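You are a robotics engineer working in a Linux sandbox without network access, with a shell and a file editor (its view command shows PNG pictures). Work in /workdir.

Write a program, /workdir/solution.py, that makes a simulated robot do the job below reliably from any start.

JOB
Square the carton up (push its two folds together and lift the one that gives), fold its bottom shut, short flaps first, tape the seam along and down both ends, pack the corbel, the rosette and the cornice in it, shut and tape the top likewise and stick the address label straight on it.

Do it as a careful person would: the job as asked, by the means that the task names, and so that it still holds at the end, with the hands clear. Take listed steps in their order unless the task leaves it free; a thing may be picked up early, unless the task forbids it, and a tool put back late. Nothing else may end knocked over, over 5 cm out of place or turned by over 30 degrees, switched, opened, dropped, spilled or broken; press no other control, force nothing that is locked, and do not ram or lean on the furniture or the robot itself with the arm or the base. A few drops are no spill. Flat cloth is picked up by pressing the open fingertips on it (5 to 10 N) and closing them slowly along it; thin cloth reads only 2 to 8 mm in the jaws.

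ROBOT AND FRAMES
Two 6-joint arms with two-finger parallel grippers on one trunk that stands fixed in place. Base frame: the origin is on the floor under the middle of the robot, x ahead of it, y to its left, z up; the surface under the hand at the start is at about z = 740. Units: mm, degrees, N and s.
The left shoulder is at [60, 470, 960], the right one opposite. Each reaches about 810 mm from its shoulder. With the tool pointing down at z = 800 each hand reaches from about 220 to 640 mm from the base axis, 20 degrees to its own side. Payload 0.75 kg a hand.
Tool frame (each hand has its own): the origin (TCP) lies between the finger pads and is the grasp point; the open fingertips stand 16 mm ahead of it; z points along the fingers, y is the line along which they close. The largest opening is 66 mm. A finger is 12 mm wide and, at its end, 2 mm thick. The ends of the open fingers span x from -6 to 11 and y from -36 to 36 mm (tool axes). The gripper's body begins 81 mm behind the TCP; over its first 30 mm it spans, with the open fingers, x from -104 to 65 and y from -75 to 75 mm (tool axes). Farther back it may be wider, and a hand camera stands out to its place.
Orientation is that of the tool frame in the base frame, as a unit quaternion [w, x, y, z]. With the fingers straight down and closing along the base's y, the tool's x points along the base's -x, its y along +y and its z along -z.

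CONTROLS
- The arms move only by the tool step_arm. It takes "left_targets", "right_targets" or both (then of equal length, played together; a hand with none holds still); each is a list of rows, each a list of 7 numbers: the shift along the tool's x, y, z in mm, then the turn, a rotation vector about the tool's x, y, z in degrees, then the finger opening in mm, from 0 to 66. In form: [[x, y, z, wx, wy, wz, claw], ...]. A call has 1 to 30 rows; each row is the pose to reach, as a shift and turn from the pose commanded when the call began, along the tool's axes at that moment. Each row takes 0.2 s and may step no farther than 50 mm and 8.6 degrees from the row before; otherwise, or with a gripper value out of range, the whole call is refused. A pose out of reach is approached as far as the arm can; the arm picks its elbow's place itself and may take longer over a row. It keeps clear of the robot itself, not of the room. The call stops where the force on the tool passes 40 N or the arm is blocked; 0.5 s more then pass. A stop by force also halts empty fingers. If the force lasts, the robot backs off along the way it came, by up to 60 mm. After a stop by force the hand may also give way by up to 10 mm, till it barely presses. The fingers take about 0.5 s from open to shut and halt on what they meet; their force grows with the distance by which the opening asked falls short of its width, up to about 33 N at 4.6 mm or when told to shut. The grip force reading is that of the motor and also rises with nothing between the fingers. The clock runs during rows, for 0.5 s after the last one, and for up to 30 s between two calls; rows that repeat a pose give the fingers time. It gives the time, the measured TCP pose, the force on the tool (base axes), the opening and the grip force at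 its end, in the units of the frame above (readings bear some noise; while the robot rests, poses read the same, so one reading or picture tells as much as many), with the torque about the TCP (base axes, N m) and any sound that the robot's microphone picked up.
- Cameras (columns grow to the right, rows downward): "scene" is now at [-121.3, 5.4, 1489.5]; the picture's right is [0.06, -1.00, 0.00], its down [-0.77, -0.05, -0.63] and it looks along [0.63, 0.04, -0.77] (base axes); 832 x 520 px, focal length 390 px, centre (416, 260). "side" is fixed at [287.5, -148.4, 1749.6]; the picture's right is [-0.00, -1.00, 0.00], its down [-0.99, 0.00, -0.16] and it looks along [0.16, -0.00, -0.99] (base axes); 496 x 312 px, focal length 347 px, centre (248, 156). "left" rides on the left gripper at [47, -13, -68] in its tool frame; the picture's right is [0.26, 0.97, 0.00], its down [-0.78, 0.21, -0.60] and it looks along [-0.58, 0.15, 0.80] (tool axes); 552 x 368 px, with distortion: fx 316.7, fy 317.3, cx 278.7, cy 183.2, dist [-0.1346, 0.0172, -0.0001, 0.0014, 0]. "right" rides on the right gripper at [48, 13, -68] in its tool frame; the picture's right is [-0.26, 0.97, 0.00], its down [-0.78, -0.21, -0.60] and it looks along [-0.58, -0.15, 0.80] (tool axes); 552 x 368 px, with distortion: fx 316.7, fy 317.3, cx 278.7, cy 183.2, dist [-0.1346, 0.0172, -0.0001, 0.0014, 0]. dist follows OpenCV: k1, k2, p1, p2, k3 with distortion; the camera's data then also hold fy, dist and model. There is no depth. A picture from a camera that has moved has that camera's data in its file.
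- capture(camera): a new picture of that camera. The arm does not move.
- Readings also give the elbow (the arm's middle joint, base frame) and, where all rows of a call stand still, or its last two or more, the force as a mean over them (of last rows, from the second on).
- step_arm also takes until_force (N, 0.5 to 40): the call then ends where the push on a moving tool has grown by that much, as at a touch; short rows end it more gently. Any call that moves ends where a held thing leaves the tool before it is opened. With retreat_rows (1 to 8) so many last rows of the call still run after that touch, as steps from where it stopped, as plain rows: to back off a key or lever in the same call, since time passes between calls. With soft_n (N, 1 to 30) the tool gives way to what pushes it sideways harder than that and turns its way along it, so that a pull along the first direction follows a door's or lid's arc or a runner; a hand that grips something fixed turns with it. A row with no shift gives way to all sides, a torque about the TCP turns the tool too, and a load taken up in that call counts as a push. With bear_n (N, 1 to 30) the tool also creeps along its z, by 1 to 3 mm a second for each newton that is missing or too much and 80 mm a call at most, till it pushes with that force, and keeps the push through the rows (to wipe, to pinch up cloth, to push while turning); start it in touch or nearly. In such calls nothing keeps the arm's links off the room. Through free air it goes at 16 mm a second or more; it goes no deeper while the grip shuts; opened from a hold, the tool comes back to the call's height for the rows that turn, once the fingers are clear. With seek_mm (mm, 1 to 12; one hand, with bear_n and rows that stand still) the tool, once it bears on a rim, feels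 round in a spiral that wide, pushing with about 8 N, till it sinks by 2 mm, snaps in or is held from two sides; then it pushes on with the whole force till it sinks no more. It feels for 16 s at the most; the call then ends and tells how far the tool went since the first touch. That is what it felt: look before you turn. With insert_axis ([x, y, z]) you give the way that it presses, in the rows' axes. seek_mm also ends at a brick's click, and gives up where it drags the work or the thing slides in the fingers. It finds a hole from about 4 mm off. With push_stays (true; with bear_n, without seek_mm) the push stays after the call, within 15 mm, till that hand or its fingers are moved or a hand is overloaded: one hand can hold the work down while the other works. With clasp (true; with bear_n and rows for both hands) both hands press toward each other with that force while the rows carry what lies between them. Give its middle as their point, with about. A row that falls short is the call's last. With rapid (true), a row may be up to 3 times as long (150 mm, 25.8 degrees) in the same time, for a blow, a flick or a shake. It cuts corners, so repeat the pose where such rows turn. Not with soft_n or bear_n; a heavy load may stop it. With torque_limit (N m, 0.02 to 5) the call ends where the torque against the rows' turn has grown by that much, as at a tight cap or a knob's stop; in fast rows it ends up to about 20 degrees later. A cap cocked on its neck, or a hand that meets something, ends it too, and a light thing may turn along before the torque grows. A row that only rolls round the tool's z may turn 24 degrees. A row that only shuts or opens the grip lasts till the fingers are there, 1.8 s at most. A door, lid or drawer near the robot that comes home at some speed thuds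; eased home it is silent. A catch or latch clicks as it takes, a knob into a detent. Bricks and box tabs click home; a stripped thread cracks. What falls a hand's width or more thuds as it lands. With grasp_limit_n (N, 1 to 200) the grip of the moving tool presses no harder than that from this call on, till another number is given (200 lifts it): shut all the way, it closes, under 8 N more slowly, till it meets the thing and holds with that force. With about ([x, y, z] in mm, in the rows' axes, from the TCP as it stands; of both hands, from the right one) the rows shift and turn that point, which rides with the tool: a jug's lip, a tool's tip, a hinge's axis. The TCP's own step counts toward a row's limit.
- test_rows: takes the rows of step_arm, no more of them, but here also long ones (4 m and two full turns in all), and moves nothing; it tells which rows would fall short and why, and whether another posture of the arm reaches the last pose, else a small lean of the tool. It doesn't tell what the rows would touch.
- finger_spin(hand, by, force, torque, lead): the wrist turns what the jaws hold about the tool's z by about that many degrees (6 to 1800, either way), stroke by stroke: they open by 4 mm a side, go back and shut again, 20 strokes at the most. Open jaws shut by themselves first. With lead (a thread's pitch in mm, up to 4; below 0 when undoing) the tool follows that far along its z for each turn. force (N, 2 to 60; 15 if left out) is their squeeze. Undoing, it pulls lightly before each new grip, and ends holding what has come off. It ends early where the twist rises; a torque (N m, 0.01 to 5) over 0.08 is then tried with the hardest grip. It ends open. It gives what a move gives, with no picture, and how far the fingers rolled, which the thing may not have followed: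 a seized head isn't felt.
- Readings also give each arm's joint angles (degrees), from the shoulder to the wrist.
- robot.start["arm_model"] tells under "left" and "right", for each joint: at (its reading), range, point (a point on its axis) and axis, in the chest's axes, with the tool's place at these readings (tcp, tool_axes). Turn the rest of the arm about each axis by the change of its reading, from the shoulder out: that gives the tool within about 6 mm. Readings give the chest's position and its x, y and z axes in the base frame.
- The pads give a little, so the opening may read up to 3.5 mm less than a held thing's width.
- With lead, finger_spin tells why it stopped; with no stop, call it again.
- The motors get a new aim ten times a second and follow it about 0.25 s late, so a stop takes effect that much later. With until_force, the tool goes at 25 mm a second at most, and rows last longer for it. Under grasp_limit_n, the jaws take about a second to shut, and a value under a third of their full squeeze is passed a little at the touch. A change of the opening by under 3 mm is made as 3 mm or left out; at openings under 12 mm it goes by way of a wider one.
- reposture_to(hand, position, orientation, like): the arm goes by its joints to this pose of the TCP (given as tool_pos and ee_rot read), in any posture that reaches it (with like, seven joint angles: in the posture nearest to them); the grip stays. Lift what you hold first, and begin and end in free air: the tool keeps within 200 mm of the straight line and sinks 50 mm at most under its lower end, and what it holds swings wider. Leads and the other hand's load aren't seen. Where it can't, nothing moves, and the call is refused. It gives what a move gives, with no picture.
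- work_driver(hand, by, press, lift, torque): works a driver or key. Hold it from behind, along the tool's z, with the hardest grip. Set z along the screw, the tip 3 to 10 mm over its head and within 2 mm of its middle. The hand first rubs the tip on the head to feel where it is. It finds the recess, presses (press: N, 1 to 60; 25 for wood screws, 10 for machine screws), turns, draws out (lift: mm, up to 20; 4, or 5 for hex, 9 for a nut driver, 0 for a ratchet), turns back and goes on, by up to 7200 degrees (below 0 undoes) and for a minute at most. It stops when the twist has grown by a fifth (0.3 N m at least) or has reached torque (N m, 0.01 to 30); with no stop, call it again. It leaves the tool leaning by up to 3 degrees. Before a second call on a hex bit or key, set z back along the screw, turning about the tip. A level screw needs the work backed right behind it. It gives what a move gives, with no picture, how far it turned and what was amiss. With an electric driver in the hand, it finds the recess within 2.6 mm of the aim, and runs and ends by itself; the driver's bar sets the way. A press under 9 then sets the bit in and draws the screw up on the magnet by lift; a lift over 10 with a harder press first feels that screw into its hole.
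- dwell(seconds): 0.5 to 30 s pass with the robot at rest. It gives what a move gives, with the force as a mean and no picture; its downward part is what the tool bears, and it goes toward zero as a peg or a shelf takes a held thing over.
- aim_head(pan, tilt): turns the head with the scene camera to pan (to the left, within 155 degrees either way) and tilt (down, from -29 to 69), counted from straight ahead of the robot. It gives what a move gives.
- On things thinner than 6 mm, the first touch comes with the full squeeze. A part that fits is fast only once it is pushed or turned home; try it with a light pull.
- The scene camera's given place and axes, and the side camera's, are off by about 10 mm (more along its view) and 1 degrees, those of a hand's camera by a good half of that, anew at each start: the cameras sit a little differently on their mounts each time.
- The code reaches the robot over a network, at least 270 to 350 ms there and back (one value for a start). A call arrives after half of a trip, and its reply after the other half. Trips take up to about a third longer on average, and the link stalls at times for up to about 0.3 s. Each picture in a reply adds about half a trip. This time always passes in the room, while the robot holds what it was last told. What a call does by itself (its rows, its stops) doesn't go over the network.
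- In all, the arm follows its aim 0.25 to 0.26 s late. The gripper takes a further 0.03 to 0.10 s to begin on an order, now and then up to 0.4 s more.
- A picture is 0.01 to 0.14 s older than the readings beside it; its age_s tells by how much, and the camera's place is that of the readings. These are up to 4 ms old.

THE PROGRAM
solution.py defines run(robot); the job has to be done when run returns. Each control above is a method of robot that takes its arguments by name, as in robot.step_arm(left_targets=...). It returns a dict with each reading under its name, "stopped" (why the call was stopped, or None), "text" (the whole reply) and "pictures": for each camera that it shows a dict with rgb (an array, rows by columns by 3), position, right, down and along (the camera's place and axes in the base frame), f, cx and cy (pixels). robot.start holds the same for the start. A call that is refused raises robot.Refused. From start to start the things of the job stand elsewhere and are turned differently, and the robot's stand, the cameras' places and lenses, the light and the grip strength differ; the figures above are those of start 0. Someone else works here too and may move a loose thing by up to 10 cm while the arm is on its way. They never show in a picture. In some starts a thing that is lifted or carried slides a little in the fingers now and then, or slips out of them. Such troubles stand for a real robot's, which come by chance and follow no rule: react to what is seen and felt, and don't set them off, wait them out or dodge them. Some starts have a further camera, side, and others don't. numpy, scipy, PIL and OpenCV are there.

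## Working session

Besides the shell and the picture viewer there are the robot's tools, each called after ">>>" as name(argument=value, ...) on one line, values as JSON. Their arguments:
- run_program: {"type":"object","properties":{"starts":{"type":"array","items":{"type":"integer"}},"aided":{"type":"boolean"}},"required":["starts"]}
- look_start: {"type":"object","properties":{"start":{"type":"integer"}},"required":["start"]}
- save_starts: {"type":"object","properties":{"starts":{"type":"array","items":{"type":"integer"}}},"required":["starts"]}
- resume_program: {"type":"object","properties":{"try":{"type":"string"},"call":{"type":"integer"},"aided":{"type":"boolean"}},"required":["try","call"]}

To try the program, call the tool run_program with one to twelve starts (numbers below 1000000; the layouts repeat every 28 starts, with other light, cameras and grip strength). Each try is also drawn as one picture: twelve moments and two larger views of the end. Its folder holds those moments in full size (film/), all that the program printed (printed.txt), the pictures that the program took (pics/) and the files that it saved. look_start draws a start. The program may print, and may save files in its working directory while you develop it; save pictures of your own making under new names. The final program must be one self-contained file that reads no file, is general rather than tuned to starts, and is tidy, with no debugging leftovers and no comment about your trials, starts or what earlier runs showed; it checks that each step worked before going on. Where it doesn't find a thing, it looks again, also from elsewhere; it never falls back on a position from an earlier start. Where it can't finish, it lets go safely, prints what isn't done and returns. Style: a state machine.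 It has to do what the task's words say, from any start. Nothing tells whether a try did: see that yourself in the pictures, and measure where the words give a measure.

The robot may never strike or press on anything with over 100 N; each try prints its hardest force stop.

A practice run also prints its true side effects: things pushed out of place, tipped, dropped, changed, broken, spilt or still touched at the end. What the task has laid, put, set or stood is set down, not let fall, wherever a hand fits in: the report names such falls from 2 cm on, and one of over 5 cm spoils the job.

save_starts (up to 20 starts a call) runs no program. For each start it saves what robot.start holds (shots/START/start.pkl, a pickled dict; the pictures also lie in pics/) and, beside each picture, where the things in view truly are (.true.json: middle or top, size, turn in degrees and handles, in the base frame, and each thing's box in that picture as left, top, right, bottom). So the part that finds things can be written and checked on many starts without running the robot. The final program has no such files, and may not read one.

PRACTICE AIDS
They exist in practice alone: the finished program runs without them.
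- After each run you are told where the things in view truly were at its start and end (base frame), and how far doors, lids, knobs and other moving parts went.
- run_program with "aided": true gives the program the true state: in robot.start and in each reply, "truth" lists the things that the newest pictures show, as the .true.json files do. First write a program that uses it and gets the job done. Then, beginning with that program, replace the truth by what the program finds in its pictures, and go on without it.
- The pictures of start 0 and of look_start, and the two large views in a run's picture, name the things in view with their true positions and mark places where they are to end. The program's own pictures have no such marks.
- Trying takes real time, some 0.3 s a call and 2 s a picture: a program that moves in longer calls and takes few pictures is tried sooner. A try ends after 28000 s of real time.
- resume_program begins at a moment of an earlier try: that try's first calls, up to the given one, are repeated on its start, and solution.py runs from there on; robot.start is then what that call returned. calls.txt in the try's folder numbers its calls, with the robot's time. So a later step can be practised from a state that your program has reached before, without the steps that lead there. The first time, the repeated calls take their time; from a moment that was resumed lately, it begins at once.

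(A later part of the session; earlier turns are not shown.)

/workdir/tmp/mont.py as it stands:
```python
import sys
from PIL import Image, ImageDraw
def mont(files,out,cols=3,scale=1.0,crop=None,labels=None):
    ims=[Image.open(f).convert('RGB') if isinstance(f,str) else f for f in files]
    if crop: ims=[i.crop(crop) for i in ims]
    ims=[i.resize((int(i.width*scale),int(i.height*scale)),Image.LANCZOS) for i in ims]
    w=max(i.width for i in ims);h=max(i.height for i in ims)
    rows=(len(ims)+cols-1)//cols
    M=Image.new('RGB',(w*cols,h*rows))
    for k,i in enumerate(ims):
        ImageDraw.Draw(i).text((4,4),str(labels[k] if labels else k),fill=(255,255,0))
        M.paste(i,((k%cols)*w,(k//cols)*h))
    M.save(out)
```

```bash
cd /workdir; for k in 0 2 3 4 7 26; do echo "## $k"; awk '/^== .* tape_bottom/{p=1} /^== .* turn_over/{p=0} p' runs/081_start$k/log.txt | grep -E " (gun|carton) (ok|NO)" | sed -E 's/ c\(.*//; s/ tw\([^)]*\)//; s/ h-?[0-9]+//' | awk '{printf "%s |", $0} NR%3==0{print ""}' | sed 's/  */ /g' | cut -c1-220; echo; done
```

```text
## 0
 284 r gun ok q0.77 n100 at(588 -616 769) err(-3 -1 0) -1 | 299 s carton ok q0.63 n91 at(371 -135 864) err(-2 -1 1) -0 | 299 s gun ok q0.73 n74 at(488 -213 933) err(-3 -3 0) -1 |
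 300 l carton ok q0.50 n60 at(373 -136 864) err(-1 -2 1) -0 | 300 l gun ok q0.56 n53 at(495 -216 926) err(6 -4 -7) -3 | 304 s carton ok q0.63 n91 at(373 -137 864) err(-1 -2 1) -0 |
 304 s gun ok q0.74 n64 at(463 -218 880) err(-3 -2 0) -0 | 305 l carton ok q0.50 n61 at(373 -137 864) err(0 -2 1) -0 | 305 l gun ok q0.77 n64 at(456 -211 879) err(-10 4 -3) -1 |
 318 s carton ok q0.66 n90 at(373 -136 864) err(-1 -2 1) -0 | 318 s gun ok q0.65 n65 at(436 -195 927) err(0 -2 1) -1 | 319 l carton NO q0.47 n50 at(373 -136 864) err(-1 -2 1) -0 |
 319 l gun ok q0.64 n44 at(436 -195 927) err(0 -2 0) -2 | 352 s carton ok q0.73 n105 at(374 -136 864) err(-3 -5 0) -0 | 352 s gun ok q0.53 n39 at(267 -53 890) err(7 -1 -5) -3 |
 353 l carton NO q0.34 n30 at(374 -136 864) err(-3 -6 0) 0 | 353 l gun NO q0.00 n0 at(267 -53 890) err(7 -1 -5) -3 | 376 r gun ok q0.74 n104 at(584 -613 769) err(-2 1 0) -0 |
 379 s carton ok q0.71 n143 at(378 -134 864) err(0 -4 0) 0 |

## 2
 296 r gun ok q0.76 n124 at(531 -545 769) err(8 6 0) -1 | 311 s carton ok q0.74 n90 at(380 -130 864) err(5 3 0) 1 | 311 s gun ok q0.71 n54 at(482 -244 934) err(20 1 -16) -5 |
 312 l carton ok q0.72 n74 at(380 -129 864) err(6 4 0) 1 | 312 l gun ok q0.76 n52 at(471 -240 945) err(8 5 -5) -1 | 318 s carton ok q0.72 n89 at(381 -130 864) err(6 4 0) 1 |
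 318 s gun ok q0.76 n46 at(472 -209 879) err(5 4 -3) -1 | 319 l carton ok q0.65 n64 at(380 -129 863) err(6 4 -1) 1 | 319 l gun ok q0.74 n63 at(465 -203 878) err(-2 10 -5) -1 |
 332 s carton ok q0.72 n85 at(381 -129 863) err(6 5 -1) 1 | 332 s gun ok q0.68 n40 at(446 -184 926) err(2 0 -1) -4 | 333 l carton ok q0.54 n53 at(381 -129 863) err(6 5 -1) 1 |
 333 l gun ok q0.63 n51 at(446 -182 925) err(1 2 -1) -4 | 366 s carton ok q0.66 n92 at(381 -129 863) err(4 3 -1) 1 | 366 s gun ok q0.59 n48 at(267 -45 890) err(1 2 9) -2 |
 367 l carton NO q0.35 n34 at(381 -129 863) err(4 3 -1) 1 | 367 l gun NO q0.00 n0 at(267 -45 890) err(1 2 9) -2 |

## 3
 283 r gun ok q0.77 n85 at(543 -594 769) err(-4 -3 0) -1 | 296 s carton ok q0.78 n112 at(378 -129 864) err(-1 -2 0) -1 | 296 s gun ok q0.79 n91 at(480 -229 932) err(-5 -5 2) -1 |
 297 l carton ok q0.75 n64 at(380 -130 864) err(1 -3 0) -1 | 297 l gun ok q0.63 n46 at(483 -228 930) err(-2 -5 0) -0 | 301 s carton ok q0.74 n102 at(380 -130 864) err(1 -3 0) -1 |
 301 s gun ok q0.80 n68 at(470 -211 877) err(-1 -5 1) -1 | 302 l carton ok q0.68 n58 at(381 -130 864) err(1 -3 0) -1 | 302 l gun ok q0.77 n68 at(466 -204 877) err(-6 2 1) -1 |
 317 s carton ok q0.74 n99 at(381 -130 864) err(1 -3 0) -1 | 317 s gun ok q0.67 n68 at(446 -186 926) err(-1 -7 -1) -2 | 318 l carton ok q0.63 n44 at(381 -130 864) err(2 -3 0) -1 |
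 318 l gun ok q0.67 n57 at(446 -185 927) err(-1 -8 -1) -4 | 354 s carton ok q0.68 n99 at(381 -130 864) err(2 -3 0) -1 | 354 s gun NO q0.47 n35 at(277 -44 897) err(11 -6 0) -1 |
 355 l carton NO q0.42 n33 at(381 -130 864) err(2 -3 0) -1 | 355 l gun NO q0.04 n0 at(277 -44 897) err(13 -6 2) -2 | 382 r gun ok q0.87 n85 at(550 -589 769) err(2 -3 0) -1 |
 385 s carton ok q0.70 n144 at(381 -131 864) err(1 -4 0) -1 |

## 4
 272 r gun ok q0.69 n114 at(541 -620 769) err(3 3 0) -0 | 286 s carton ok q0.75 n107 at(378 -133 864) err(2 3 0) 0 | 286 s gun ok q0.80 n90 at(476 -232 933) err(2 1 0) -1 |
 287 l carton ok q0.58 n51 at(379 -134 864) err(4 2 0) 0 | 287 l gun ok q0.74 n50 at(479 -232 931) err(4 2 0) -1 | 294 s carton ok q0.71 n102 at(379 -134 864) err(3 2 0) 0 |
 294 s gun ok q0.67 n63 at(467 -218 885) err(1 0 1) -1 | 295 l carton ok q0.56 n48 at(380 -134 864) err(4 2 0) 0 | 295 l gun ok q0.69 n69 at(467 -218 885) err(1 0 1) -1 |
 308 s carton ok q0.68 n91 at(379 -134 864) err(4 2 0) 0 | 308 s gun ok q0.62 n65 at(445 -193 926) err(3 -1 -1) -2 | 309 l carton NO q0.45 n32 at(379 -134 864) err(4 2 0) 0 |
 309 l gun ok q0.67 n60 at(446 -193 926) err(4 -1 -1) -2 |

## 7
 272 r gun ok q0.92 n82 at(606 -508 769) err(-6 -2 0) -1 | 285 s carton ok q0.53 n76 at(367 -134 864) err(-5 1 1) -0 | 285 s gun ok q0.77 n78 at(474 -229 936) err(-1 -1 -3) -0 |
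 286 l carton ok q0.74 n61 at(368 -134 864) err(-4 1 1) -0 | 286 l gun ok q0.75 n46 at(469 -222 939) err(-6 6 0) -1 | 293 s carton ok q0.52 n75 at(368 -134 864) err(-4 1 1) -0 |
 293 s gun ok q0.66 n40 at(462 -211 885) err(-8 0 0) -3 | 294 l carton ok q0.67 n55 at(368 -133 864) err(-5 2 1) -0 | 294 l gun ok q0.69 n65 at(472 -217 887) err(5 -4 0) -2 |
 307 s carton ok q0.55 n75 at(368 -134 864) err(-5 1 1) -0 | 307 s gun ok q0.63 n54 at(436 -189 926) err(-2 0 0) -2 | 308 l carton ok q0.66 n44 at(368 -134 864) err(-5 1 1) -0 |
 308 l gun ok q0.63 n52 at(435 -189 926) err(-3 1 0) -2 |

## 26
 299 r gun ok q0.71 n114 at(590 -573 769) err(0 -8 0) -1 | 313 s carton ok q0.69 n102 at(374 -134 864) err(0 -6 0) -1 | 313 s gun ok q0.79 n84 at(477 -233 935) err(0 -9 -1) -1 |
 314 l carton ok q0.57 n66 at(376 -135 864) err(1 -6 0) -1 | 314 l gun ok q0.68 n54 at(479 -233 935) err(2 -8 -1) -1 | 320 s carton ok q0.67 n98 at(375 -135 864) err(1 -6 0) -1 |
 320 s gun ok q0.68 n67 at(463 -219 887) err(-4 -9 2) -2 | 321 l carton ok q0.55 n66 at(376 -135 864) err(1 -6 0) -1 | 321 l gun ok q0.69 n68 at(463 -219 886) err(0 -7 0) -1 |
 334 s carton ok q0.72 n98 at(376 -134 864) err(1 -6 0) -1 | 334 s gun ok q0.68 n63 at(444 -195 926) err(-3 -11 0) -3 | 335 l carton NO q0.47 n47 at(375 -134 864) err(1 -6 0) -1 |
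 335 l gun ok q0.69 n59 at(444 -194 926) err(-2 -11 -1) -3 |
```

```bash
cd /workdir; cat src/fit.py; cat v.sh fm.sh
```

```text
class Solid:
    """A convex body between two polygons with the same number of corners."""

    def __init__(self, base, top):
        self.base, self.top = np.array(base, float), np.array(top, float)
        k = len(self.base)
        i, j = np.arange(k), (np.arange(k) + 1) % k
        self.corners = P = np.vstack([self.base, self.top])
        normals = np.vstack([np.cross(P[k + j] - P[i], P[k + i] - P[j])]
                            + [np.cross(Q[i], Q[j]).sum(0) for Q in (self.base - P[0], self.top - P[k])])
        anchors = P[np.r_[i, 0, k]]
        outward = np.sign(((anchors - P.mean(0)) * normals).sum(1))
        self.normals = normals * (outward / np.linalg.norm(normals, axis=1))[:, None]
        self.offsets = (self.normals * anchors).sum(1)
        self.edges = np.vstack([np.c_[i, j, i, 0 * i + k], np.c_[k + i, k + j, i, 0 * i + k + 1], np.c_[j, k + j, i, j]])

    def moved(self, T):
        return Solid(apply(T, self.base), apply(T, self.top))

    def holds(self, points):
        return (points @ self.normals.T < self.offsets).all(1)

    def hit(self, eye, rays):
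        """At which multiple of each ray it enters the body; infinite where it misses."""
        slope = rays @ self.normals.T
        t = (self.offsets - self.normals @ eye) / np.where(np.abs(slope) < 1e-9, 1e-9, slope)
        enter, leave = np.where(slope < 0, t, 0).max(1), np.where(slope < 0, np.inf, t).min(1)
        return np.where(enter < leave, enter, np.inf)


def block(x, y, z):
    return Solid(*[[(x[0], y[0], h), (x[1], y[0], h), (x[1], y[1], h), (x[0], y[1], h)] for h in z])


def drum(x, y, radius, z, sides=20):
    return Solid(*[[(x + radius * cs(a)[0], y + radius * cs(a)[1], h) for a in np.arange(sides) * 360 / sides] for h in z])


def rod(a, b, radius):
    z = unit(b - a)
    x = unit(np.cross(z, (0.01, 0.02, 1.0)))
    return drum(0, 0, radius, (-radius / 2, np.linalg.norm(b - a) + radius / 2), 6).moved(pose(a, np.c_[x, np.cross(z, x), z]))


def nearest(solids, eye, rays):
    return np.min([s.hit(eye, rays) for s in solids] + [np.full(len(rays), np.inf)], axis=0)


class Shape:
    """Solids, and the mix of the logarithms of red, green and blue in which they stand out.

    inner weighs the edges inside the outline, doubt those on it where the colours step the wrong way.
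    """

    def __init__(self, solids, paint, inner=0.5, doubt=0.0):
        self.solids, self.paint, self.inner, self.doubt = solids, np.float32(paint), inner, doubt

    def at(self, T):
        return [s.moved(T) for s in self.solids]


class Outline:
    """Points on the edges of a shape that a camera sees, with how they move as the shape does."""

    def __init__(self, camera, shape, T, blockers=(), spacing=4.0, most=450):
        eye = apply(inv(T), camera.T[:3, 3])
        pixel = max(np.linalg.norm(s.corners.mean(0) - eye) for s in shape.solids) / camera.f[0]
        points, along, outward, creased = [], [], [], []
        for s in shape.solids:
            facing = s.normals @ eye > s.offsets
            for a, b, f, g in s.edges:
                crease = facing[f] and facing[g] and s.normals[f] @ s.normals[g] < 0.6
                d = s.corners[b] - s.corners[a]
                n = round(np.linalg.norm(d) / (spacing * pixel))
                if n and (facing[f] != facing[g] or crease):
                    side = unit(np.cross(d, s.corners[a] - eye))
                    line = s.corners[a] + np.outer((np.arange(n) + 0.5) / n, d)
                    lean = (s.normals[f] - s.normals[g]) * 0.8
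                    points.append(line)
                    creased.append(crease & ~np.any([o.holds(line + k * lean) for o in shape.solids for k in (-1, 1)], 0))
                    along += [unit(d)] * n
                    outward += [side * np.sign(side @ (s.corners[a] - s.corners.mean(0)))] * n
        P, along, outward, creased = np.vstack(points), np.array(along), np.array(outward), np.concatenate(creased)
        rays = P - eye
        far = np.linalg.norm(rays, axis=1)
        seen = (nearest(shape.solids, eye, rays) > 1 - 0.8 / far) & (apply(inv(camera.T) @ T, P)[:, 2] > 25)
        seen &= nearest(blockers, camera.T[:3, 3], rays @ T[:3, :3].T) > 1
        close = nearest(shape.solids, eye, rays + outward * (far * 0.3 / camera.f[0])[:, None])
        beyond = nearest(shape.solids, eye, rays + outward * (far * 3.0 / camera.f[0])[:, None])
        outer = np.isinf(close) & np.isinf(beyond)
        clear = np.minimum(np.abs(close - 1), np.abs(beyond - 1)) * far > 6
        seen &= outer | ((shape.inner > 0) & (clear | creased))
        keep = np.flatnonzero(seen)
        keep = keep[::max(1, math.ceil(len(keep) / most))]
        self.camera, self.local, self.outer = camera, P[keep], outer[keep]
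        self.along, self.outward = along[keep], outward[keep]
        self.weight = np.where(self.outer, 1.0, shape.inner)
        self.place(T)

    def place(self, T):
        P = apply(T, self.local)
        self.pixels = self.camera.project(P)
        flow = np.stack([self.camera.project(P + e) - self.pixels for e in np.eye(3)], -1)
        tangent, out = [np.einsum("nij,nj->ni", flow, v @ T[:3, :3].T) for v in (self.along, self.outward)]
        self.tangent = tangent / (np.linalg.norm(tangent, axis=1)[:, None] + 1e-9)
        normal = self.tangent[:, ::-1] * (1, -1)
        self.normal = normal * np.sign((normal * out).sum(1))[:, None]
        self.flow = np.concatenate([flow, np.radians(np.cross((P - T[:3, 3])[:, None], flow))], -1)


class View:
    """A picture made ready for finding edges in it, with the parts masked that the robot hides."""

    TURNS = 16

    def __init__(self, camera, hiding=()):
        self.camera, self.soft = camera, 0.03 if camera.dist.any() else 0.045
        self.log = cv2.GaussianBlur(np.log(camera.rgb.astype(np.float32) + 12), (0, 0), 0.8)
        self.grey = self.log @ np.float32([0.33, 0.34, 0.33])
        h, w = self.grey.shape
        grid = np.stack(np.meshgrid(np.arange(1.5, w, 4), np.arange(1.5, h, 4)), -1)
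        free = np.isinf(nearest(hiding, camera.T[:3, 3], camera.rays(grid))).reshape(grid.shape[:2])
        free = cv2.resize(free.astype(np.uint8), (w, h), interpolation=cv2.INTER_NEAREST)
        self.free = cv2.erode(free, np.ones((5, 5), np.uint8), borderValue=0).astype(np.float32)
        self.maps = {}

    @staticmethod
    def at(image, pixels):
        uv = pixels.astype(np.float32)
        return cv2.remap(image, uv[..., 0], uv[..., 1], cv2.INTER_LINEAR)

    def responses(self, paint, reach):
        """For each direction of an outer, then of an inner edge: how near such an edge each pixel is."""
        key = (paint.tobytes(), reach)
        if key not in self.maps:
            if any(k[0] != key[0] for k in self.maps):
                self.maps.clear()
            layers, hidden = [], np.uint8(self.free == 0)
            for image, signed in ((self.log @ paint, True), (self.grey, False)):
                size, angle = cv2.cartToPolar(*(cv2.Sobel(image, cv2.CV_32F, *d, scale=-0.125) for d in ((1, 0), (0, 1))))
                strength = np.uint8(255 * size ** 2 / (size ** 2 + self.soft ** 2) * self.free)
                angle = np.uint8(angle * (255.9 / math.tau))
                for k in range(self.TURNS if signed else self.TURNS // 2):
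                    cosine = np.cos((np.arange(256) / 256 - k / self.TURNS) * math.tau)
                    table = np.uint8(255 * np.clip((cosine if signed else np.abs(cosine)) * 6 - 4.7, 0, 1))
                    r = cv2.multiply(strength, cv2.LUT(angle, table), scale=1 / 255)
                    r = cv2.blur(cv2.dilate(r, np.ones((reach, reach), np.uint8)), (reach, reach))
                    layers.append(cv2.copyTo(hidden * np.uint8(76), hidden, r))
            self.maps[key] = np.array(layers)
        return self.maps[key]

    def scores(self, outline, paint, twists, reach):
        maps = self.responses(paint, reach)
        some = slice(None, None, max(1, len(outline.local) // 110))
        normal, weight = outline.normal[some], outline.weight[some]
        layer = np.rint(np.arctan2(normal[:, 1], normal[:, 0]) / math.tau * self.TURNS).astype(int) % self.TURNS
        layer = np.where(outline.outer[some], layer, self.TURNS + layer % (self.TURNS // 2))
        u, v = [np.clip(outline.pixels[some, i] + 0.5 + twists @ outline.flow[some, i].T, 0, maps.shape[2 - i] - 1).astype(int)
                for i in (0, 1)]
        return maps[layer, v, u] @ weight / (255 * weight.sum())

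    def edges(self, outline, shape, reach):
        """The offset of the best edge along each point's normal, its strength, and whether the point shows."""
        steps = np.arange(-reach - 3, reach + 3.1, 0.5)
        line = outline.pixels[:, None] + outline.normal[:, None] * steps[:, None]
        profile = sum(self.at(self.log, line + k * outline.tangent[:, None]) for k in (-1.5, 0, 1.5)) / 3
        slope = np.linalg.norm(profile[:, 2:] - profile[:, :-2], axis=2)[:, 3:-3] / math.sqrt(3)
        step = (profile[:, :-8] - profile[:, 8:]) @ shape.paint
        gate = np.where(outline.outer[:, None], np.clip(step / 0.12, shape.doubt, 1), 1.0)
        peak = (slope[:, 1:-1] >= slope[:, :-2]) & (slope[:, 1:-1] > slope[:, 2:])
        strength = (gate * slope ** 2 / (slope ** 2 + self.soft ** 2))[:, 1:-1] * peak
        rows = np.arange(len(slope))
        k = np.argmax(strength * np.exp(-(steps[5:-5] / reach) ** 2), axis=1)
        a, b, c = (slope[rows, k + i] for i in range(3))
        offset = steps[5 + k] + 0.25 * np.clip((a - c) / np.minimum(a - 2 * b + c, -1e-6), -1, 1)
        shows = self.at(self.free, outline.pixels[:, None])[:, 0] > 0.5
        return offset, strength[rows, k] * shows, shows


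class Fit:
    """Where a shape appears in a view, given a guess and the covariance of the twist by which that is off."""

    def __init__(self, view, shape, guess, spread, blockers=(), draws=3000):
        self.view, self.shape, self.guess, self.spread = view, shape, guess, spread
        self.twist, self.known, self.quality, self.count, self.score = np.zeros(6), np.zeros((6, 6)), 0.0, 0.0, 0.0
        for width, share in ((1.3, 1.0), (0.5, 0.4)):
            self.outline = Outline(view.camera, shape, nudged(guess, self.twist), blockers)
            if len(self.outline.local) > 5:
                starts = self.search(int(draws * share), width) + [self.twist]
                self.score, self.twist, self.known, self.quality, self.count = max(map(self.refine, starts), key=lambda r: r[0])
        self.T = nudged(guess, self.twist)

    def search(self, draws, width):
        """A few different twists that lay the outline on edges of the picture."""
        rng, root = np.random.default_rng(0), np.linalg.cholesky(self.spread)
        z, z0 = rng.normal(size=(draws, 6)) * width, np.linalg.solve(root, self.twist)
        for reach, jitter in ((7, 0.3), (5, 0.15), (3, 0.0)):
            score = self.view.scores(self.outline, self.shape.paint, z @ root.T, reach) - 0.004 * ((z + z0) ** 2).sum(1)
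            z = z[np.argsort(-score)[:max(1, draws // 40)]]
            if jitter:
                z = np.vstack([z] + [z + rng.normal(size=z.shape) * jitter * width * f for f in np.linspace(0.2, 1, 20)])
        starts = []
        for twist in z @ root.T + self.twist:
            if len(starts) < 2 and all(np.abs(self.outline.flow @ (twist - t)).mean() > 3 for t in starts):
                starts.append(twist)
        return starts

    def refine(self, twist):
        o, prior = self.outline, np.linalg.inv(self.spread)
        for reach in (6, 4, 3, 2):
            o.place(nudged(self.guess, twist))
            offset, strength, shows = self.view.edges(o, self.shape, reach)
            J, change = np.einsum("ni,nij->nj", o.normal, o.flow), np.zeros(6)
            for scale in (0.6, 0.4, 0.3):
                miss = offset - J @ change
                w = o.weight * strength / (1 + (miss / (scale * reach)) ** 2) ** 2
                w *= min(1.0, 40.0 / (w.sum() + 1e-6))
                known = J.T @ (J * w[:, None])
                change = np.linalg.solve(known + prior, J.T @ (w * offset) - prior @ twist)
            twist = twist + change
        found = (o.weight * strength * np.exp(-((offset - J @ change) / 1.3) ** 2)).sum()
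        shown = (o.weight * shows).sum()
        score = (found + 0.3 * (o.weight.sum() - shown)) / o.weight.sum() - 0.004 * twist @ prior @ twist
        return score, twist, known, found / max(shown, 1.0), found
#!/bin/bash
# v.sh [pattern] [cols] [scale] [first] [last] [crop]: log and montage of the newest run (OV=1: overlays)
cd /workdir/tmp; rm -f m1.png; R=${RUN:+$(ls -d ../runs/$RUN* | tail -1)}; R=${R:-$(ls -d ../runs/* | tail -1)}; [ -z "$Q" ] && { cat $R/log.txt | grep -v "${X:-zzzz}" | cut -c1-${W:-200}; tail -5 $R/printed.txt; }
python3 - "$R" "$@" <<'P'
import sys,glob,os,re
from PIL import Image
import numpy as np
from mont import mont
a=sys.argv[1:]+[None]*6
ov=os.environ.get('OV')
fs=[f for f in sorted(glob.glob(f'{a[0]}/ov_*.jpg' if ov else f'{a[0]}/pics/*.png')) if not os.path.basename(f).startswith('000_') and re.search(a[1] or '',os.path.basename(f))][int(a[4] or 0):int(a[5] or 999)]
ims=[]
for f in fs:
    im=Image.open(f).convert('RGB')
    if not ov: im=Image.fromarray((255*(np.array(im)/255.)**0.7).astype(np.uint8))
    if 'scene' in f: im=im.crop(eval(a[6]) if a[6] else (140,60,692,428))
    elif 'side' not in f: im=im.rotate(180)
    ims.append(im)
if ims: mont(ims,'m1.png',int(a[2] or 4),float(a[3] or 0.8),labels=[os.path.basename(f)[:-4] for f in fs])
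P
#!/bin/bash
# fm.sh crop scale cols files...: montage of film frames or pictures
cd /workdir/tmp; python3 - "$@" <<'P'
import sys,os
from PIL import Image
import numpy as np
from mont import mont
crop,scale,cols=eval(sys.argv[1]),float(sys.argv[2]),int(sys.argv[3]); ims=[]; fs=sys.argv[4:]
for f in fs:
    im=Image.open('/workdir/'+f).convert('RGB')
    if 'ov_' not in f: im=Image.fromarray((255*(np.array(im)/255.)**0.7).astype(np.uint8))
    im=im.rotate(180) if ('left' in f or 'right' in f) else im.crop(crop)
    ims.append(im)
w=max(i.width for i in ims); ims=[i.resize((w,int(i.height*w/i.width))) for i in ims]
mont(ims,'m1.png',cols,scale,labels=[f.split('start')[1].split('/')[0]+' '+os.path.basename(f)[:-4] for f in fs])
P
```

```bash
cd /workdir; ls runs/081_start7/ov_*.jpg | tail -4; ls runs/081_start7/pics | tail -8
```

```text
runs/081_start7/ov_0308_left.jpg
runs/081_start7/ov_0339_left.jpg
runs/081_start7/ov_0340_right.jpg
runs/081_start7/ov_0341_scene.jpg
371_scene.json
371_scene.png
372_left.json
372_left.png
373_right.json
373_right.png
374_scene.json
374_scene.png
```

```bash
cd /workdir; ./fm.sh "(280,130,560,370)" 2.0 3 runs/081_start7/pics/374_scene.png runs/081_start7/pics/372_left.png runs/081_start7/pics/373_right.png; python3 -c "
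from PIL import Image; im=Image.open('tmp/m1.png'); print(im.size)"
```

```text
(3312, 946)
```

View /workdir/tmp/m1.png

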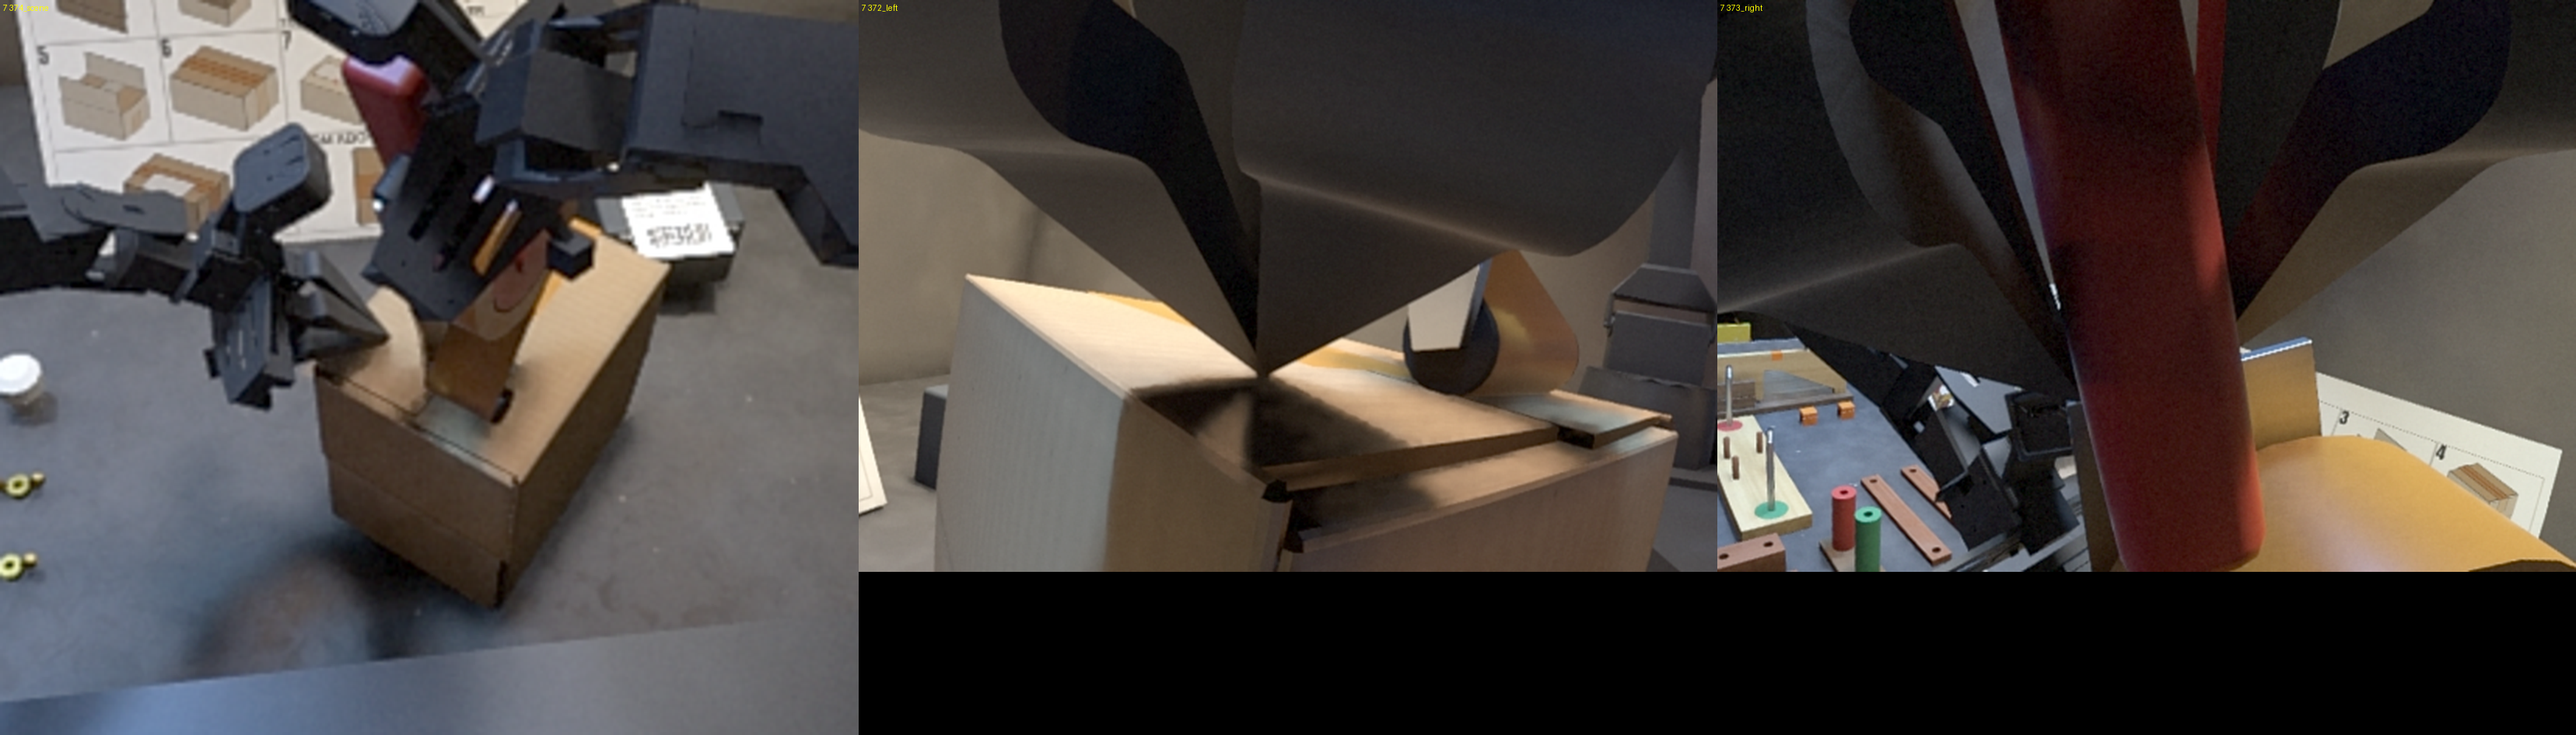

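```bash
cd /workdir; for k in 0 3; do echo "## $k"; awk '/^== .* to_bench/{p=1} p' runs/081_start$k/log.txt | grep -Ev "opening|^ *[0-9]+ r (corbel|rosette|cornice) ok" | sed -E 's/ tw\([^)]*\)//; s/ bias \([^)]*\)//; s/ b\[[^]]*\]//' | sed 's/  */ /g' | cut -c1-175; done
```

```text
## 0
== 413 t775 to_bench
 419 r carton ok q0.57 n29 at(380 -129 791) h-91 err(-2 -5 1) 1 c(305 -125 790) y88.0 t90 L=87 t[0 -0 0 1] 
 touch 427 right True at-T (1 -2 -1) tip (329 -185 830) F (-2 -3 11)
 430 s carton ok q0.74 n124 at(373 -122 791) h-41 err(-4 -1 1) -1 c(330 -182 790) y140.0 t90 L=87 t[0 -0 0 1] 
== 431 t816 pack
 take corbel right end 0 shift 24 askew 0 lean 14 tilt 0
 447 s carton ok q0.75 n139 at(373 -122 791) h-41 err(-4 -1 1) -1 c(330 -182 790) y140.0 t90 L=87 t[0 -0 0 1] 
 touch 455 right True at-T (-2 3 -4) tip (437 -115 779) F (-2 -2 5)
== 458 t862 pack
 take rosette right end 90 shift 21 askew 0 lean 12 tilt 0
 474 s carton ok q0.74 n131 at(372 -122 791) h-41 err(-5 -1 1) -1 c(330 -182 790) y140.0 t90 L=87 t[0 -0 0 1] 
 touch 480 right True at-T (-7 6 3) tip (393 -79 776) F (0 2 5)
== 483 t903 pack
 take cornice right end 180 shift 37 askew 0 lean 26 tilt 0
 498 s carton ok q0.73 n132 at(377 -126 791) h-41 err(-7 1 1) -0 c(336 -187 790) y139.0 t90 L=87 t[0 -0 0 1] 
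 touch 504 right True at-T (-1 2 4) tip (404 -87 784) F (2 3 4)
== 507 t945 pack
== 508 t946 fold_top
 510 r carton ok q0.58 n31 at(378 -127 791) h-41 err(-6 0 1) 0 c(336 -187 790) y139.0 t90 L=87 t[0 -0 0 1] 
 STOP 522 ['stopped in row 2 (left hand): the held thing left the tool; the commanded pose is now the measu'] fold_top:1934 crease:1591
 STOP 531 ['stopped in row 4 (left hand): the held thing left the tool; the commanded pose is now the measu'] fold_top:1936 hold_far_end:1928
 535 s carton ok q0.66 n91 at(379 -133 791) h-43 err(-2 -2 1) -1 c(332 -189 790) y138.0 t90 L=87 t[105 98 0 0] 
 539 l carton NO q0.30 n19 at(379 -133 791) h-43 err(-2 -2 1) -1 c(332 -189 790) y138.0 t90 L=87 t[106 98 0 0] 
 556 s carton ok q0.58 n137 at(355 -153 792) h-32 err(-1 -1 2) -1 c(320 -220 790) y149.0 t90 L=88 t[84 98 1 8] 
 touch 582 left False at-T (-2 3 -28) tip (302 -119 816) F (0 2 6)
 588 s carton NO q0.36 n26 at(355 -153 792) h-32 err(9 56 2) -51 c(371 -282 790) y-161.0 t90 L=90? t[88 97 53 5] 
 end c(371 -282 790) y-161.0 t90 L=90 t[88 97 53 5] 
TROUBLE Trouble('the carton is not as it should be') fold_top:1944 see_carton:1560
bias scene [-0.2 -7.8 -0.7 -0.1 -0.4 0.5] left [-0.4 -2.1 4.6 0.9 -1.1 -0.5] right [-2. -3. 3.2 0. -0.2 1.4] cpu 68
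## 3
== 417 t748 to_bench
 424 r carton ok q0.67 n36 at(376 -128 791) h-94 err(-2 -5 1) -0 c(301 -120 790) y86.0 t90 L=87 t[0 0 1 0] 
 touch 434 right True at-T (3 -1 -4) tip (331 -184 827) F (-1 -1 9)
 437 s carton ok q0.74 n125 at(374 -122 791) h-40 err(-3 -2 1) -0 c(331 -181 790) y140.0 t90 L=87 t[0 0 0 0] 
== 438 t797 pack
 take corbel right end 180 shift 24 askew 0 lean 14 tilt 0
 455 s carton ok q0.74 n139 at(373 -121 791) h-40 err(-4 -2 1) -0 c(331 -181 790) y140.0 t90 L=87 t[0 0 0 0] 
 touch 463 right True at-T (-1 3 -4) tip (438 -114 779) F (-1 2 6)
== 466 t844 pack
 take rosette right end 0 shift 21 askew 0 lean 12 tilt 0
 480 s carton ok q0.71 n128 at(373 -121 791) h-40 err(-4 -2 1) -0 c(331 -181 790) y140.0 t90 L=87 t[0 0 0 1] 
 touch 487 right True at-T (-5 5 -1) tip (396 -79 772) F (-1 1 6)
== 490 t884 pack
 take cornice right end 180 shift 37 askew 14 lean 26 tilt 0
 503 s carton ok q0.74 n133 at(374 -121 791) h-40 err(-4 -1 1) -0 c(332 -181 790) y140.0 t90 L=87 t[0 0 0 1] 
 touch 510 right True at-T (-1 4 3) tip (400 -79 783) F (1 1 4)
== 513 t924 pack
== 514 t925 fold_top
 516 r carton ok q0.57 n31 at(375 -122 791) h-40 err(-3 -2 1) -0 c(332 -181 790) y140.0 t90 L=87 t[0 0 0 1] 
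 STOP 528 ['stopped in row 2 (left hand): the held thing left the tool; the commanded pose is now the measu'] fold_top:1935 let_go:1596
 539 s carton ok q0.67 n85 at(376 -126 791) h-41 err(1 -5 1) -0 c(327 -181 790) y139.0 t90 L=87 t[115 95 0 0] 
 543 l carton NO q0.37 n20 at(376 -126 791) h-41 err(0 -5 1) -0 c(327 -181 790) y139.0 t90 L=87 t[115 95 0 0] 
 560 s carton ok q0.62 n130 at(366 -138 791) h-35 err(1 -2 1) -0 c(324 -201 790) y145.0 t90 L=88 t[82 95 1 15] 
 STOP 576 ['stopped in row 1 (left hand): the force on the tool passed its limit at 40 N (the readings are '] fold_top:1942 fold_near_flap:1646
 end c(356 -244 790) y169.0 t90 L=92 t[90 95 90 21] 
TROUBLE Trouble('a move was stopped (stopped in row 1 (left hand): the force on the tool passed its limit at 40 N (the readings are from after the stop))') fold_top:1942 fold_
bias scene [ 5.4 -3.6 7.9 -0.3 -0.4 -0.6] left [ 2.1 -0.3 3.5 -0.7 0.5 0.4] right [-2. -2.5 2. -1.4 -1.8 3.1] cpu 55
```

```bash
cd /workdir; for k in 0 3; do echo "## $k"; awk '/^== .* fold_top/{p=1} p' runs/081_start$k/trace.txt | grep -E "fold_far|fold_near|hold_far" | grep -v settled | sed -E 's/fold_top:[0-9]+ //; s/ b\[[^]]*\]//; s/ t90//; s/fold_//' | sed 's/  */ /g' | cut -c1-170 | tail -n +4; done; awk '/^== .* fold_bottom/{p=1} /^== .* tape_bottom/{p=0} p' runs/081_start3/trace.txt | grep -v settled| sed -E 's/fold_bottom:[0-9]+ //; s/ t\[[^]]*\]//; s/ t90//; s/fold_//' | sed 's/  */ /g' | cut -c1-170
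```

```text
## 0
530 hold_far_end:1928 l w(-96 0 -35) e(1 2 0) P(3 0 0) F(4 -3 -1) o16 r w(71 -15 25) e(7 -3 -6) P(-2 0 -4) F(6 -1 8) o0 
532 hold_far_end:1928 l w(-96 0 -35) e(-1 2 0) P(0 0 0) F(-13 7 1) o16 r w(64 -15 -1) e(-1 -2 -1) P(0 0 -4) F(-4 -5 6) o0 
533 hold_far_end:1929 let_go:1596 op66.1 l w(-96 0 -35) e(0 3 0) P(0 0 0) F(-5 3 -1) o66 
534 hold_far_end:1929 let_go:1597 l w(-180 0 70) e(3 0 1) P(0 0 0) F(11 -6 0) o66 
537 far_flap:1618 l w(-60 130 95) e(2 0 5) P(0 0 0) F(1 0 3) o66 
541 far_flap:1620 l w(-60 105 60) e(-1 0 0) P(0 0 0) F(1 0 3) o0 c(332 -189 790) y138.0 L=87 t[106 98 0 0] 
543 far_flap:1625 l w(-60 65 57) e(-3 -7 -4) P(0 -5 -1) F(-10 5 2) o0 c(327 -203 790) y143.0 L=87 t[109 98 2 9] 
545 far_flap:1625 l w(-60 51 52) e(-1 7 -4) P(0 -3 -2) F(-11 7 3) o0 c(327 -203 790) y144.0 L=87 t[109 98 2 10] 
547 far_flap:1625 l w(-60 39 43) e(-3 6 -10) P(0 -4 -4) F(-10 8 4) o0 c(322 -213 790) y148.0 L=87 t[113 98 4 7] 
549 far_flap:1625 l w(-60 30 32) e(-2 14 -15) P(0 -3 -5) F(-9 8 5) o0 c(321 -216 790) y149.0 L=87 t[114 98 4 7] 
551 far_flap:1625 l w(-60 22 5) e(1 21 -3) P(0 0 -8) F(-10 9 26) o0 c(320 -219 790) y149.0 L=87 t[114 98 6 8] 
553 far_flap:1628 l w(-60 22 5) e(1 21 -4) P(0 0 -10) F(-13 10 32) o0 c(320 -219 790) y149.0 L=88 t[114 98 6 8] 
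561 near_flap:1637 r w(60 -62 52) e(1 1 1) P(0 0 0) F(-3 -8 0) o50 c(319 -221 790) y149.0 L=88 t[83 98 1 9] 
563 near_flap:1641 r w(60 -28 45) e(4 -3 1) P(0 2 -1) F(-4 -19 6) o52 c(323 -219 790) y151.0 L=89 t[84 98 24 8] 
565 near_flap:1641 r w(60 -8 28) e(3 0 0) P(0 1 -2) F(-4 -12 5) o50 c(323 -219 790) y151.0 L=90 t[88 98 60 8] 
567 near_flap:1641 r w(60 0 3) e(3 -1 1) P(0 0 -3) F(0 -2 8) o51 c(323 -219 790) y151.0 L=90 t[90 98 90 8] 
569 near_flap:1643 r w(60 0 3) e(3 -1 0) P(0 0 -8) F(1 0 23) o50 c(323 -219 790) y151.0 L=90 t[90 98 90 8] 
571 near_flap:1645 l w(-60 15 18) e(14 35 -8) P(0 0 0) F(-17 21 -2) o0 c(335 -247 790) y166.0 L=90 t[90 98 90 17] 
573 near_flap:1646 l w(-60 0 15) e(13 33 -4) P(0 0 0) F(-19 22 4) o54 c(357 -277 790) y-176.0 L=90 t[90 97 90 17] 
578 near_flap:1647 l w(-60 0 5) e(-3 3 -18) P(0 0 -6) F(-1 1 3) o55 
579 near_flap:1647 l w(-60 0 2) e(-4 3 -20) P(0 0 -6) F(-2 2 3) o55 
580 near_flap:1647 l w(-60 0 -1) e(-4 2 -18) P(0 0 -6) F(-3 3 4) o55 
581 near_flap:1647 l w(-60 0 -4) e(-4 2 -18) P(0 0 -6) F(1 0 5) o55 
582 near_flap:1647 l w(-60 0 -7) e(-4 1 -16) P(0 0 -6) F(-1 2 6) o55 
584 near_flap:1647 l w(-60 0 -7) e(-10 5 -35) P(0 0 -10) F(1 -1 4) o55 c(371 -285 790) y-162.0 L=90 t[90 97 90 5] 
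586 near_flap:1649 r w(90 0 63) e(0 1 -1) P(0 0 0) F(0 0 -6) o50 c(371 -282 790) y-161.0 L=90 t[88 97 53 5] 
## 3
535 hold_far_end:1928 l w(-96 0 -35) e(-2 2 -1) P(3 0 0) F(8 -6 -6) o17 r w(71 -15 25) e(9 -2 -3) P(-2 0 -4) F(7 0 8) o0 
536 hold_far_end:1928 l w(-96 0 -35) e(-2 2 -1) P(0 0 0) F(14 -7 -6) o17 r w(64 -15 -1) e(-4 -2 -7) P(0 0 -4) F(-6 -9 6) o0 
537 hold_far_end:1929 let_go:1596 op65.8 l w(-96 0 -35) e(-1 1 4) P(0 0 0) F(2 0 -4) o66 
538 hold_far_end:1929 let_go:1597 l w(-180 0 70) e(4 -1 3) P(0 0 0) F(12 -7 -1) o66 
541 far_flap:1618 l w(-60 130 95) e(2 0 6) P(0 0 0) F(3 0 4) o66 
545 far_flap:1620 l w(-60 105 60) e(0 0 0) P(0 0 0) F(2 0 4) o0 c(327 -181 790) y139.0 L=87 t[115 95 0 0] 
547 far_flap:1625 l w(-60 65 57) e(-3 -2 -3) P(0 -5 -1) F(-13 8 2) o0 c(326 -190 790) y142.0 L=87 t[117 95 0 12] 
549 far_flap:1625 l w(-60 51 52) e(2 11 -5) P(0 -4 -2) F(-12 10 5) o0 c(326 -192 790) y143.0 L=87 t[117 95 0 13] 
551 far_flap:1625 l w(-60 39 43) e(4 22 -9) P(0 -5 -5) F(-11 12 7) o0 c(325 -194 790) y144.0 L=87 t[117 95 1 14] 
553 far_flap:1625 l w(-60 30 32) e(6 30 -14) P(0 -5 -8) F(-2 11 11) o0 c(324 -198 790) y145.0 L=87 t[117 95 1 13] 
555 far_flap:1625 l w(-60 22 5) e(8 40 -1) P(0 0 -9) F(-11 12 28) o0 c(324 -200 790) y145.0 L=88 t[118 95 1 15] 
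557 far_flap:1628 l w(-60 22 5) e(8 40 -1) P(0 0 -10) F(-11 12 32) o0 c(324 -200 790) y145.0 L=88 t[118 95 1 15] 
565 near_flap:1637 r w(60 -62 52) e(0 1 -1) P(0 0 0) F(-2 -9 1) o50 c(324 -202 790) y146.0 L=88 t[79 95 1 15] 
567 near_flap:1641 r w(60 -28 45) e(5 -5 3) P(0 2 -1) F(-2 -19 13) o53 c(332 -201 790) y150.0 L=90 t[80 95 17 12] 
569 near_flap:1641 r w(60 -8 28) e(6 -4 12) P(0 1 -2) F(-5 -28 26) o54 c(336 -200 790) y153.0 L=92 t[83 95 37 10] 
571 near_flap:1641 r w(60 0 3) e(3 2 0) P(0 0 -3) F(0 -7 9) o50 c(336 -200 790) y153.0 L=92 t[90 95 90 10] 
573 near_flap:1643 r w(60 0 3) e(3 2 0) P(0 0 -8) F(2 3 20) o50 c(336 -200 790) y153.0 L=92 t[90 95 90 10] 
575 near_flap:1645 l w(-60 15 18) e(8 42 -13) P(0 0 0) F(-19 21 0) o0 c(341 -219 790) y163.0 L=92 t[91 95 90 22] 
== 229 bottom
231 far_flap:1618 l w(-60 130 95) e(-4 -17 28) P(0 0 0) F(2 0 3) o66 
235 far_flap:1620 l w(-60 105 60) e(-1 -4 25) P(0 0 0) F(7 0 3) o0 c(431 -69 864) y141.0 L=87 b[90 97 -1 -1] 
241 far_flap:1625 l w(-60 65 57) e(0 1 13) P(0 -5 -1) F(-13 11 0) o0 c(431 -68 871) y141.0 t93 L=87 b[90 95 14 1] 
243 far_flap:1625 l w(-60 51 52) e(2 3 14) P(0 -4 -3) F(-11 10 1) o0 c(430 -69 869) y141.0 t92 L=87 b[90 95 26 1] 
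245 far_flap:1625 l w(-60 39 43) e(2 1 11) P(0 -4 -4) F(-9 8 2) o0 c(429 -70 864) y141.0 L=87 b[90 94 43 0] 
247 far_flap:1625 l w(-60 30 32) e(1 -1 9) P(0 -3 -5) F(-2 4 6) o0 c(428 -69 864) y141.0 L=88 b[90 92 59 0] 
249 far_flap:1625 l w(-60 22 5) e(0 -1 7) P(0 0 -6) F(5 -2 8) o0 c(429 -68 864) y141.0 L=88 b[90 92 88 -0] 
251 far_flap:1628 l w(-60 22 5) e(1 -1 4) P(0 0 -10) F(-8 4 15) o0 c(429 -68 864) y141.0 L=88 b[90 92 90 -0] 
252 let_go:1596 op50.2 r w(12 -78 0) e(1 -2 -1) P(0 0 0) F(0 -1 3) o50 
253 let_go:1597 r w(40 -79 50) e(-2 -3 0) P(0 0 0) F(0 2 -6) o50 
255 near_flap:1637 r w(60 -65 52) e(0 -3 2) P(0 0 0) F(-2 -9 -2) o50 c(428 -68 864) y141.0 L=88 b[90 92 90 -0] 
257 near_flap:1641 r w(60 -31 45) e(1 -2 4) P(0 2 -1) F(-3 -14 4) o52 c(432 -65 864) y142.0 L=88 b[90 92 90 19] 
259 near_flap:1641 r w(60 -12 28) e(1 0 5) P(0 1 -2) F(-1 -11 6) o51 c(432 -65 864) y142.0 L=87 b[90 92 90 52] 
261 near_flap:1641 r w(60 -3 3) e(1 0 3) P(0 0 -3) F(0 2 8) o50 c(431 -67 864) y142.0 L=87 b[90 92 90 88] 
263 near_flap:1643 r w(60 -3 3) e(1 0 1) P(0 0 -8) F(0 -1 17) o50 c(431 -67 864) y142.0 L=87 b[91 92 90 90] 
265 near_flap:1645 l w(-60 15 18) e(2 -3 21) P(0 0 0) F(-12 7 -1) o0 c(431 -67 864) y142.0 L=87 b[91 92 90 90] 
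267 near_flap:1646 l w(-60 0 15) e(1 -4 21) P(0 0 0) F(-13 7 -2) o56 c(430 -67 864) y142.0 L=87 b[91 92 90 90] 
272 near_flap:1647 l w(-60 0 5) e(0 -1 4) P(0 0 -6) F(0 -3 19) o56 
273 near_flap:1647 l w(-60 0 9) e(0 -1 0) P(0 0 -6) F(-3 0 13) o56 
275 near_flap:1647 l w(-60 0 9) e(0 0 0) P(0 0 -10) F(-7 4 17) o56 c(430 -68 864) y142.0 L=87 b[91 92 90 90] 
277 near_flap:1649 r w(90 -3 63) e(1 -2 -5) P(0 0 0) F(1 2 -4) o50 c(430 -69 864) y142.0 L=87 b[91 92 90 90] 
278 rest:1220 r w(198 -307 118) e(0 -1 1) P(0 0 0) F(5 4 4) o66 
```

```bash
cd /workdir; ls runs/081_start3/pics/*.png | tail -22 | xargs -n1 basename | tr '\n' ' '; echo; ls runs/081_start0/pics/*.png | tail -24 | xargs -n1 basename | tr '\n' ' '; head -3 runs/081_start3/calls.txt; grep -n -E "^ *5(4[2-9]|5[0-9])" runs/081_start3/calls.txt | cut -c1-120 | head -5
```

```text
531_right.png 540_scene.png 553_right.png 577_scene.png 581_left.png 583_scene.png 585_scene.png 587_scene.png 589_scene.png 591_scene.png 593_scene.png 595_scene.png 598_scene.png 603_scene.png 605_scene.png 607_scene.png 609_scene.png 611_scene.png 613_scene.png 615_left.png 616_right.png 617_scene.png 
570_scene.png 574_left.png 576_scene.png 578_scene.png 580_scene.png 582_scene.png 584_scene.png 586_scene.png 588_scene.png 591_scene.png 596_scene.png 598_scene.png 600_scene.png 602_scene.png 604_scene.png 606_scene.png 608_scene.png 612_scene.png 619_scene.png 621_scene.png 623_scene.png 624_left.png 625_right.png 626_scene.png 1 4.6 s step_arm
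2 6.9 s step_arm
3 8.3 s aim_head
542:542 989.8 s step_arm
543:543 990.1 s capture
544:544 991.8 s step_arm
545:545 992.2 s capture
546:546 994.2 s step_arm
```

```bash
cd /workdir; P=runs/081_start3/pics; ./fm.sh "(320,160,580,400)" 1.5 4 $P/583_scene.png $P/585_scene.png $P/589_scene.png $P/595_scene.png
```

```text
(no output)
```

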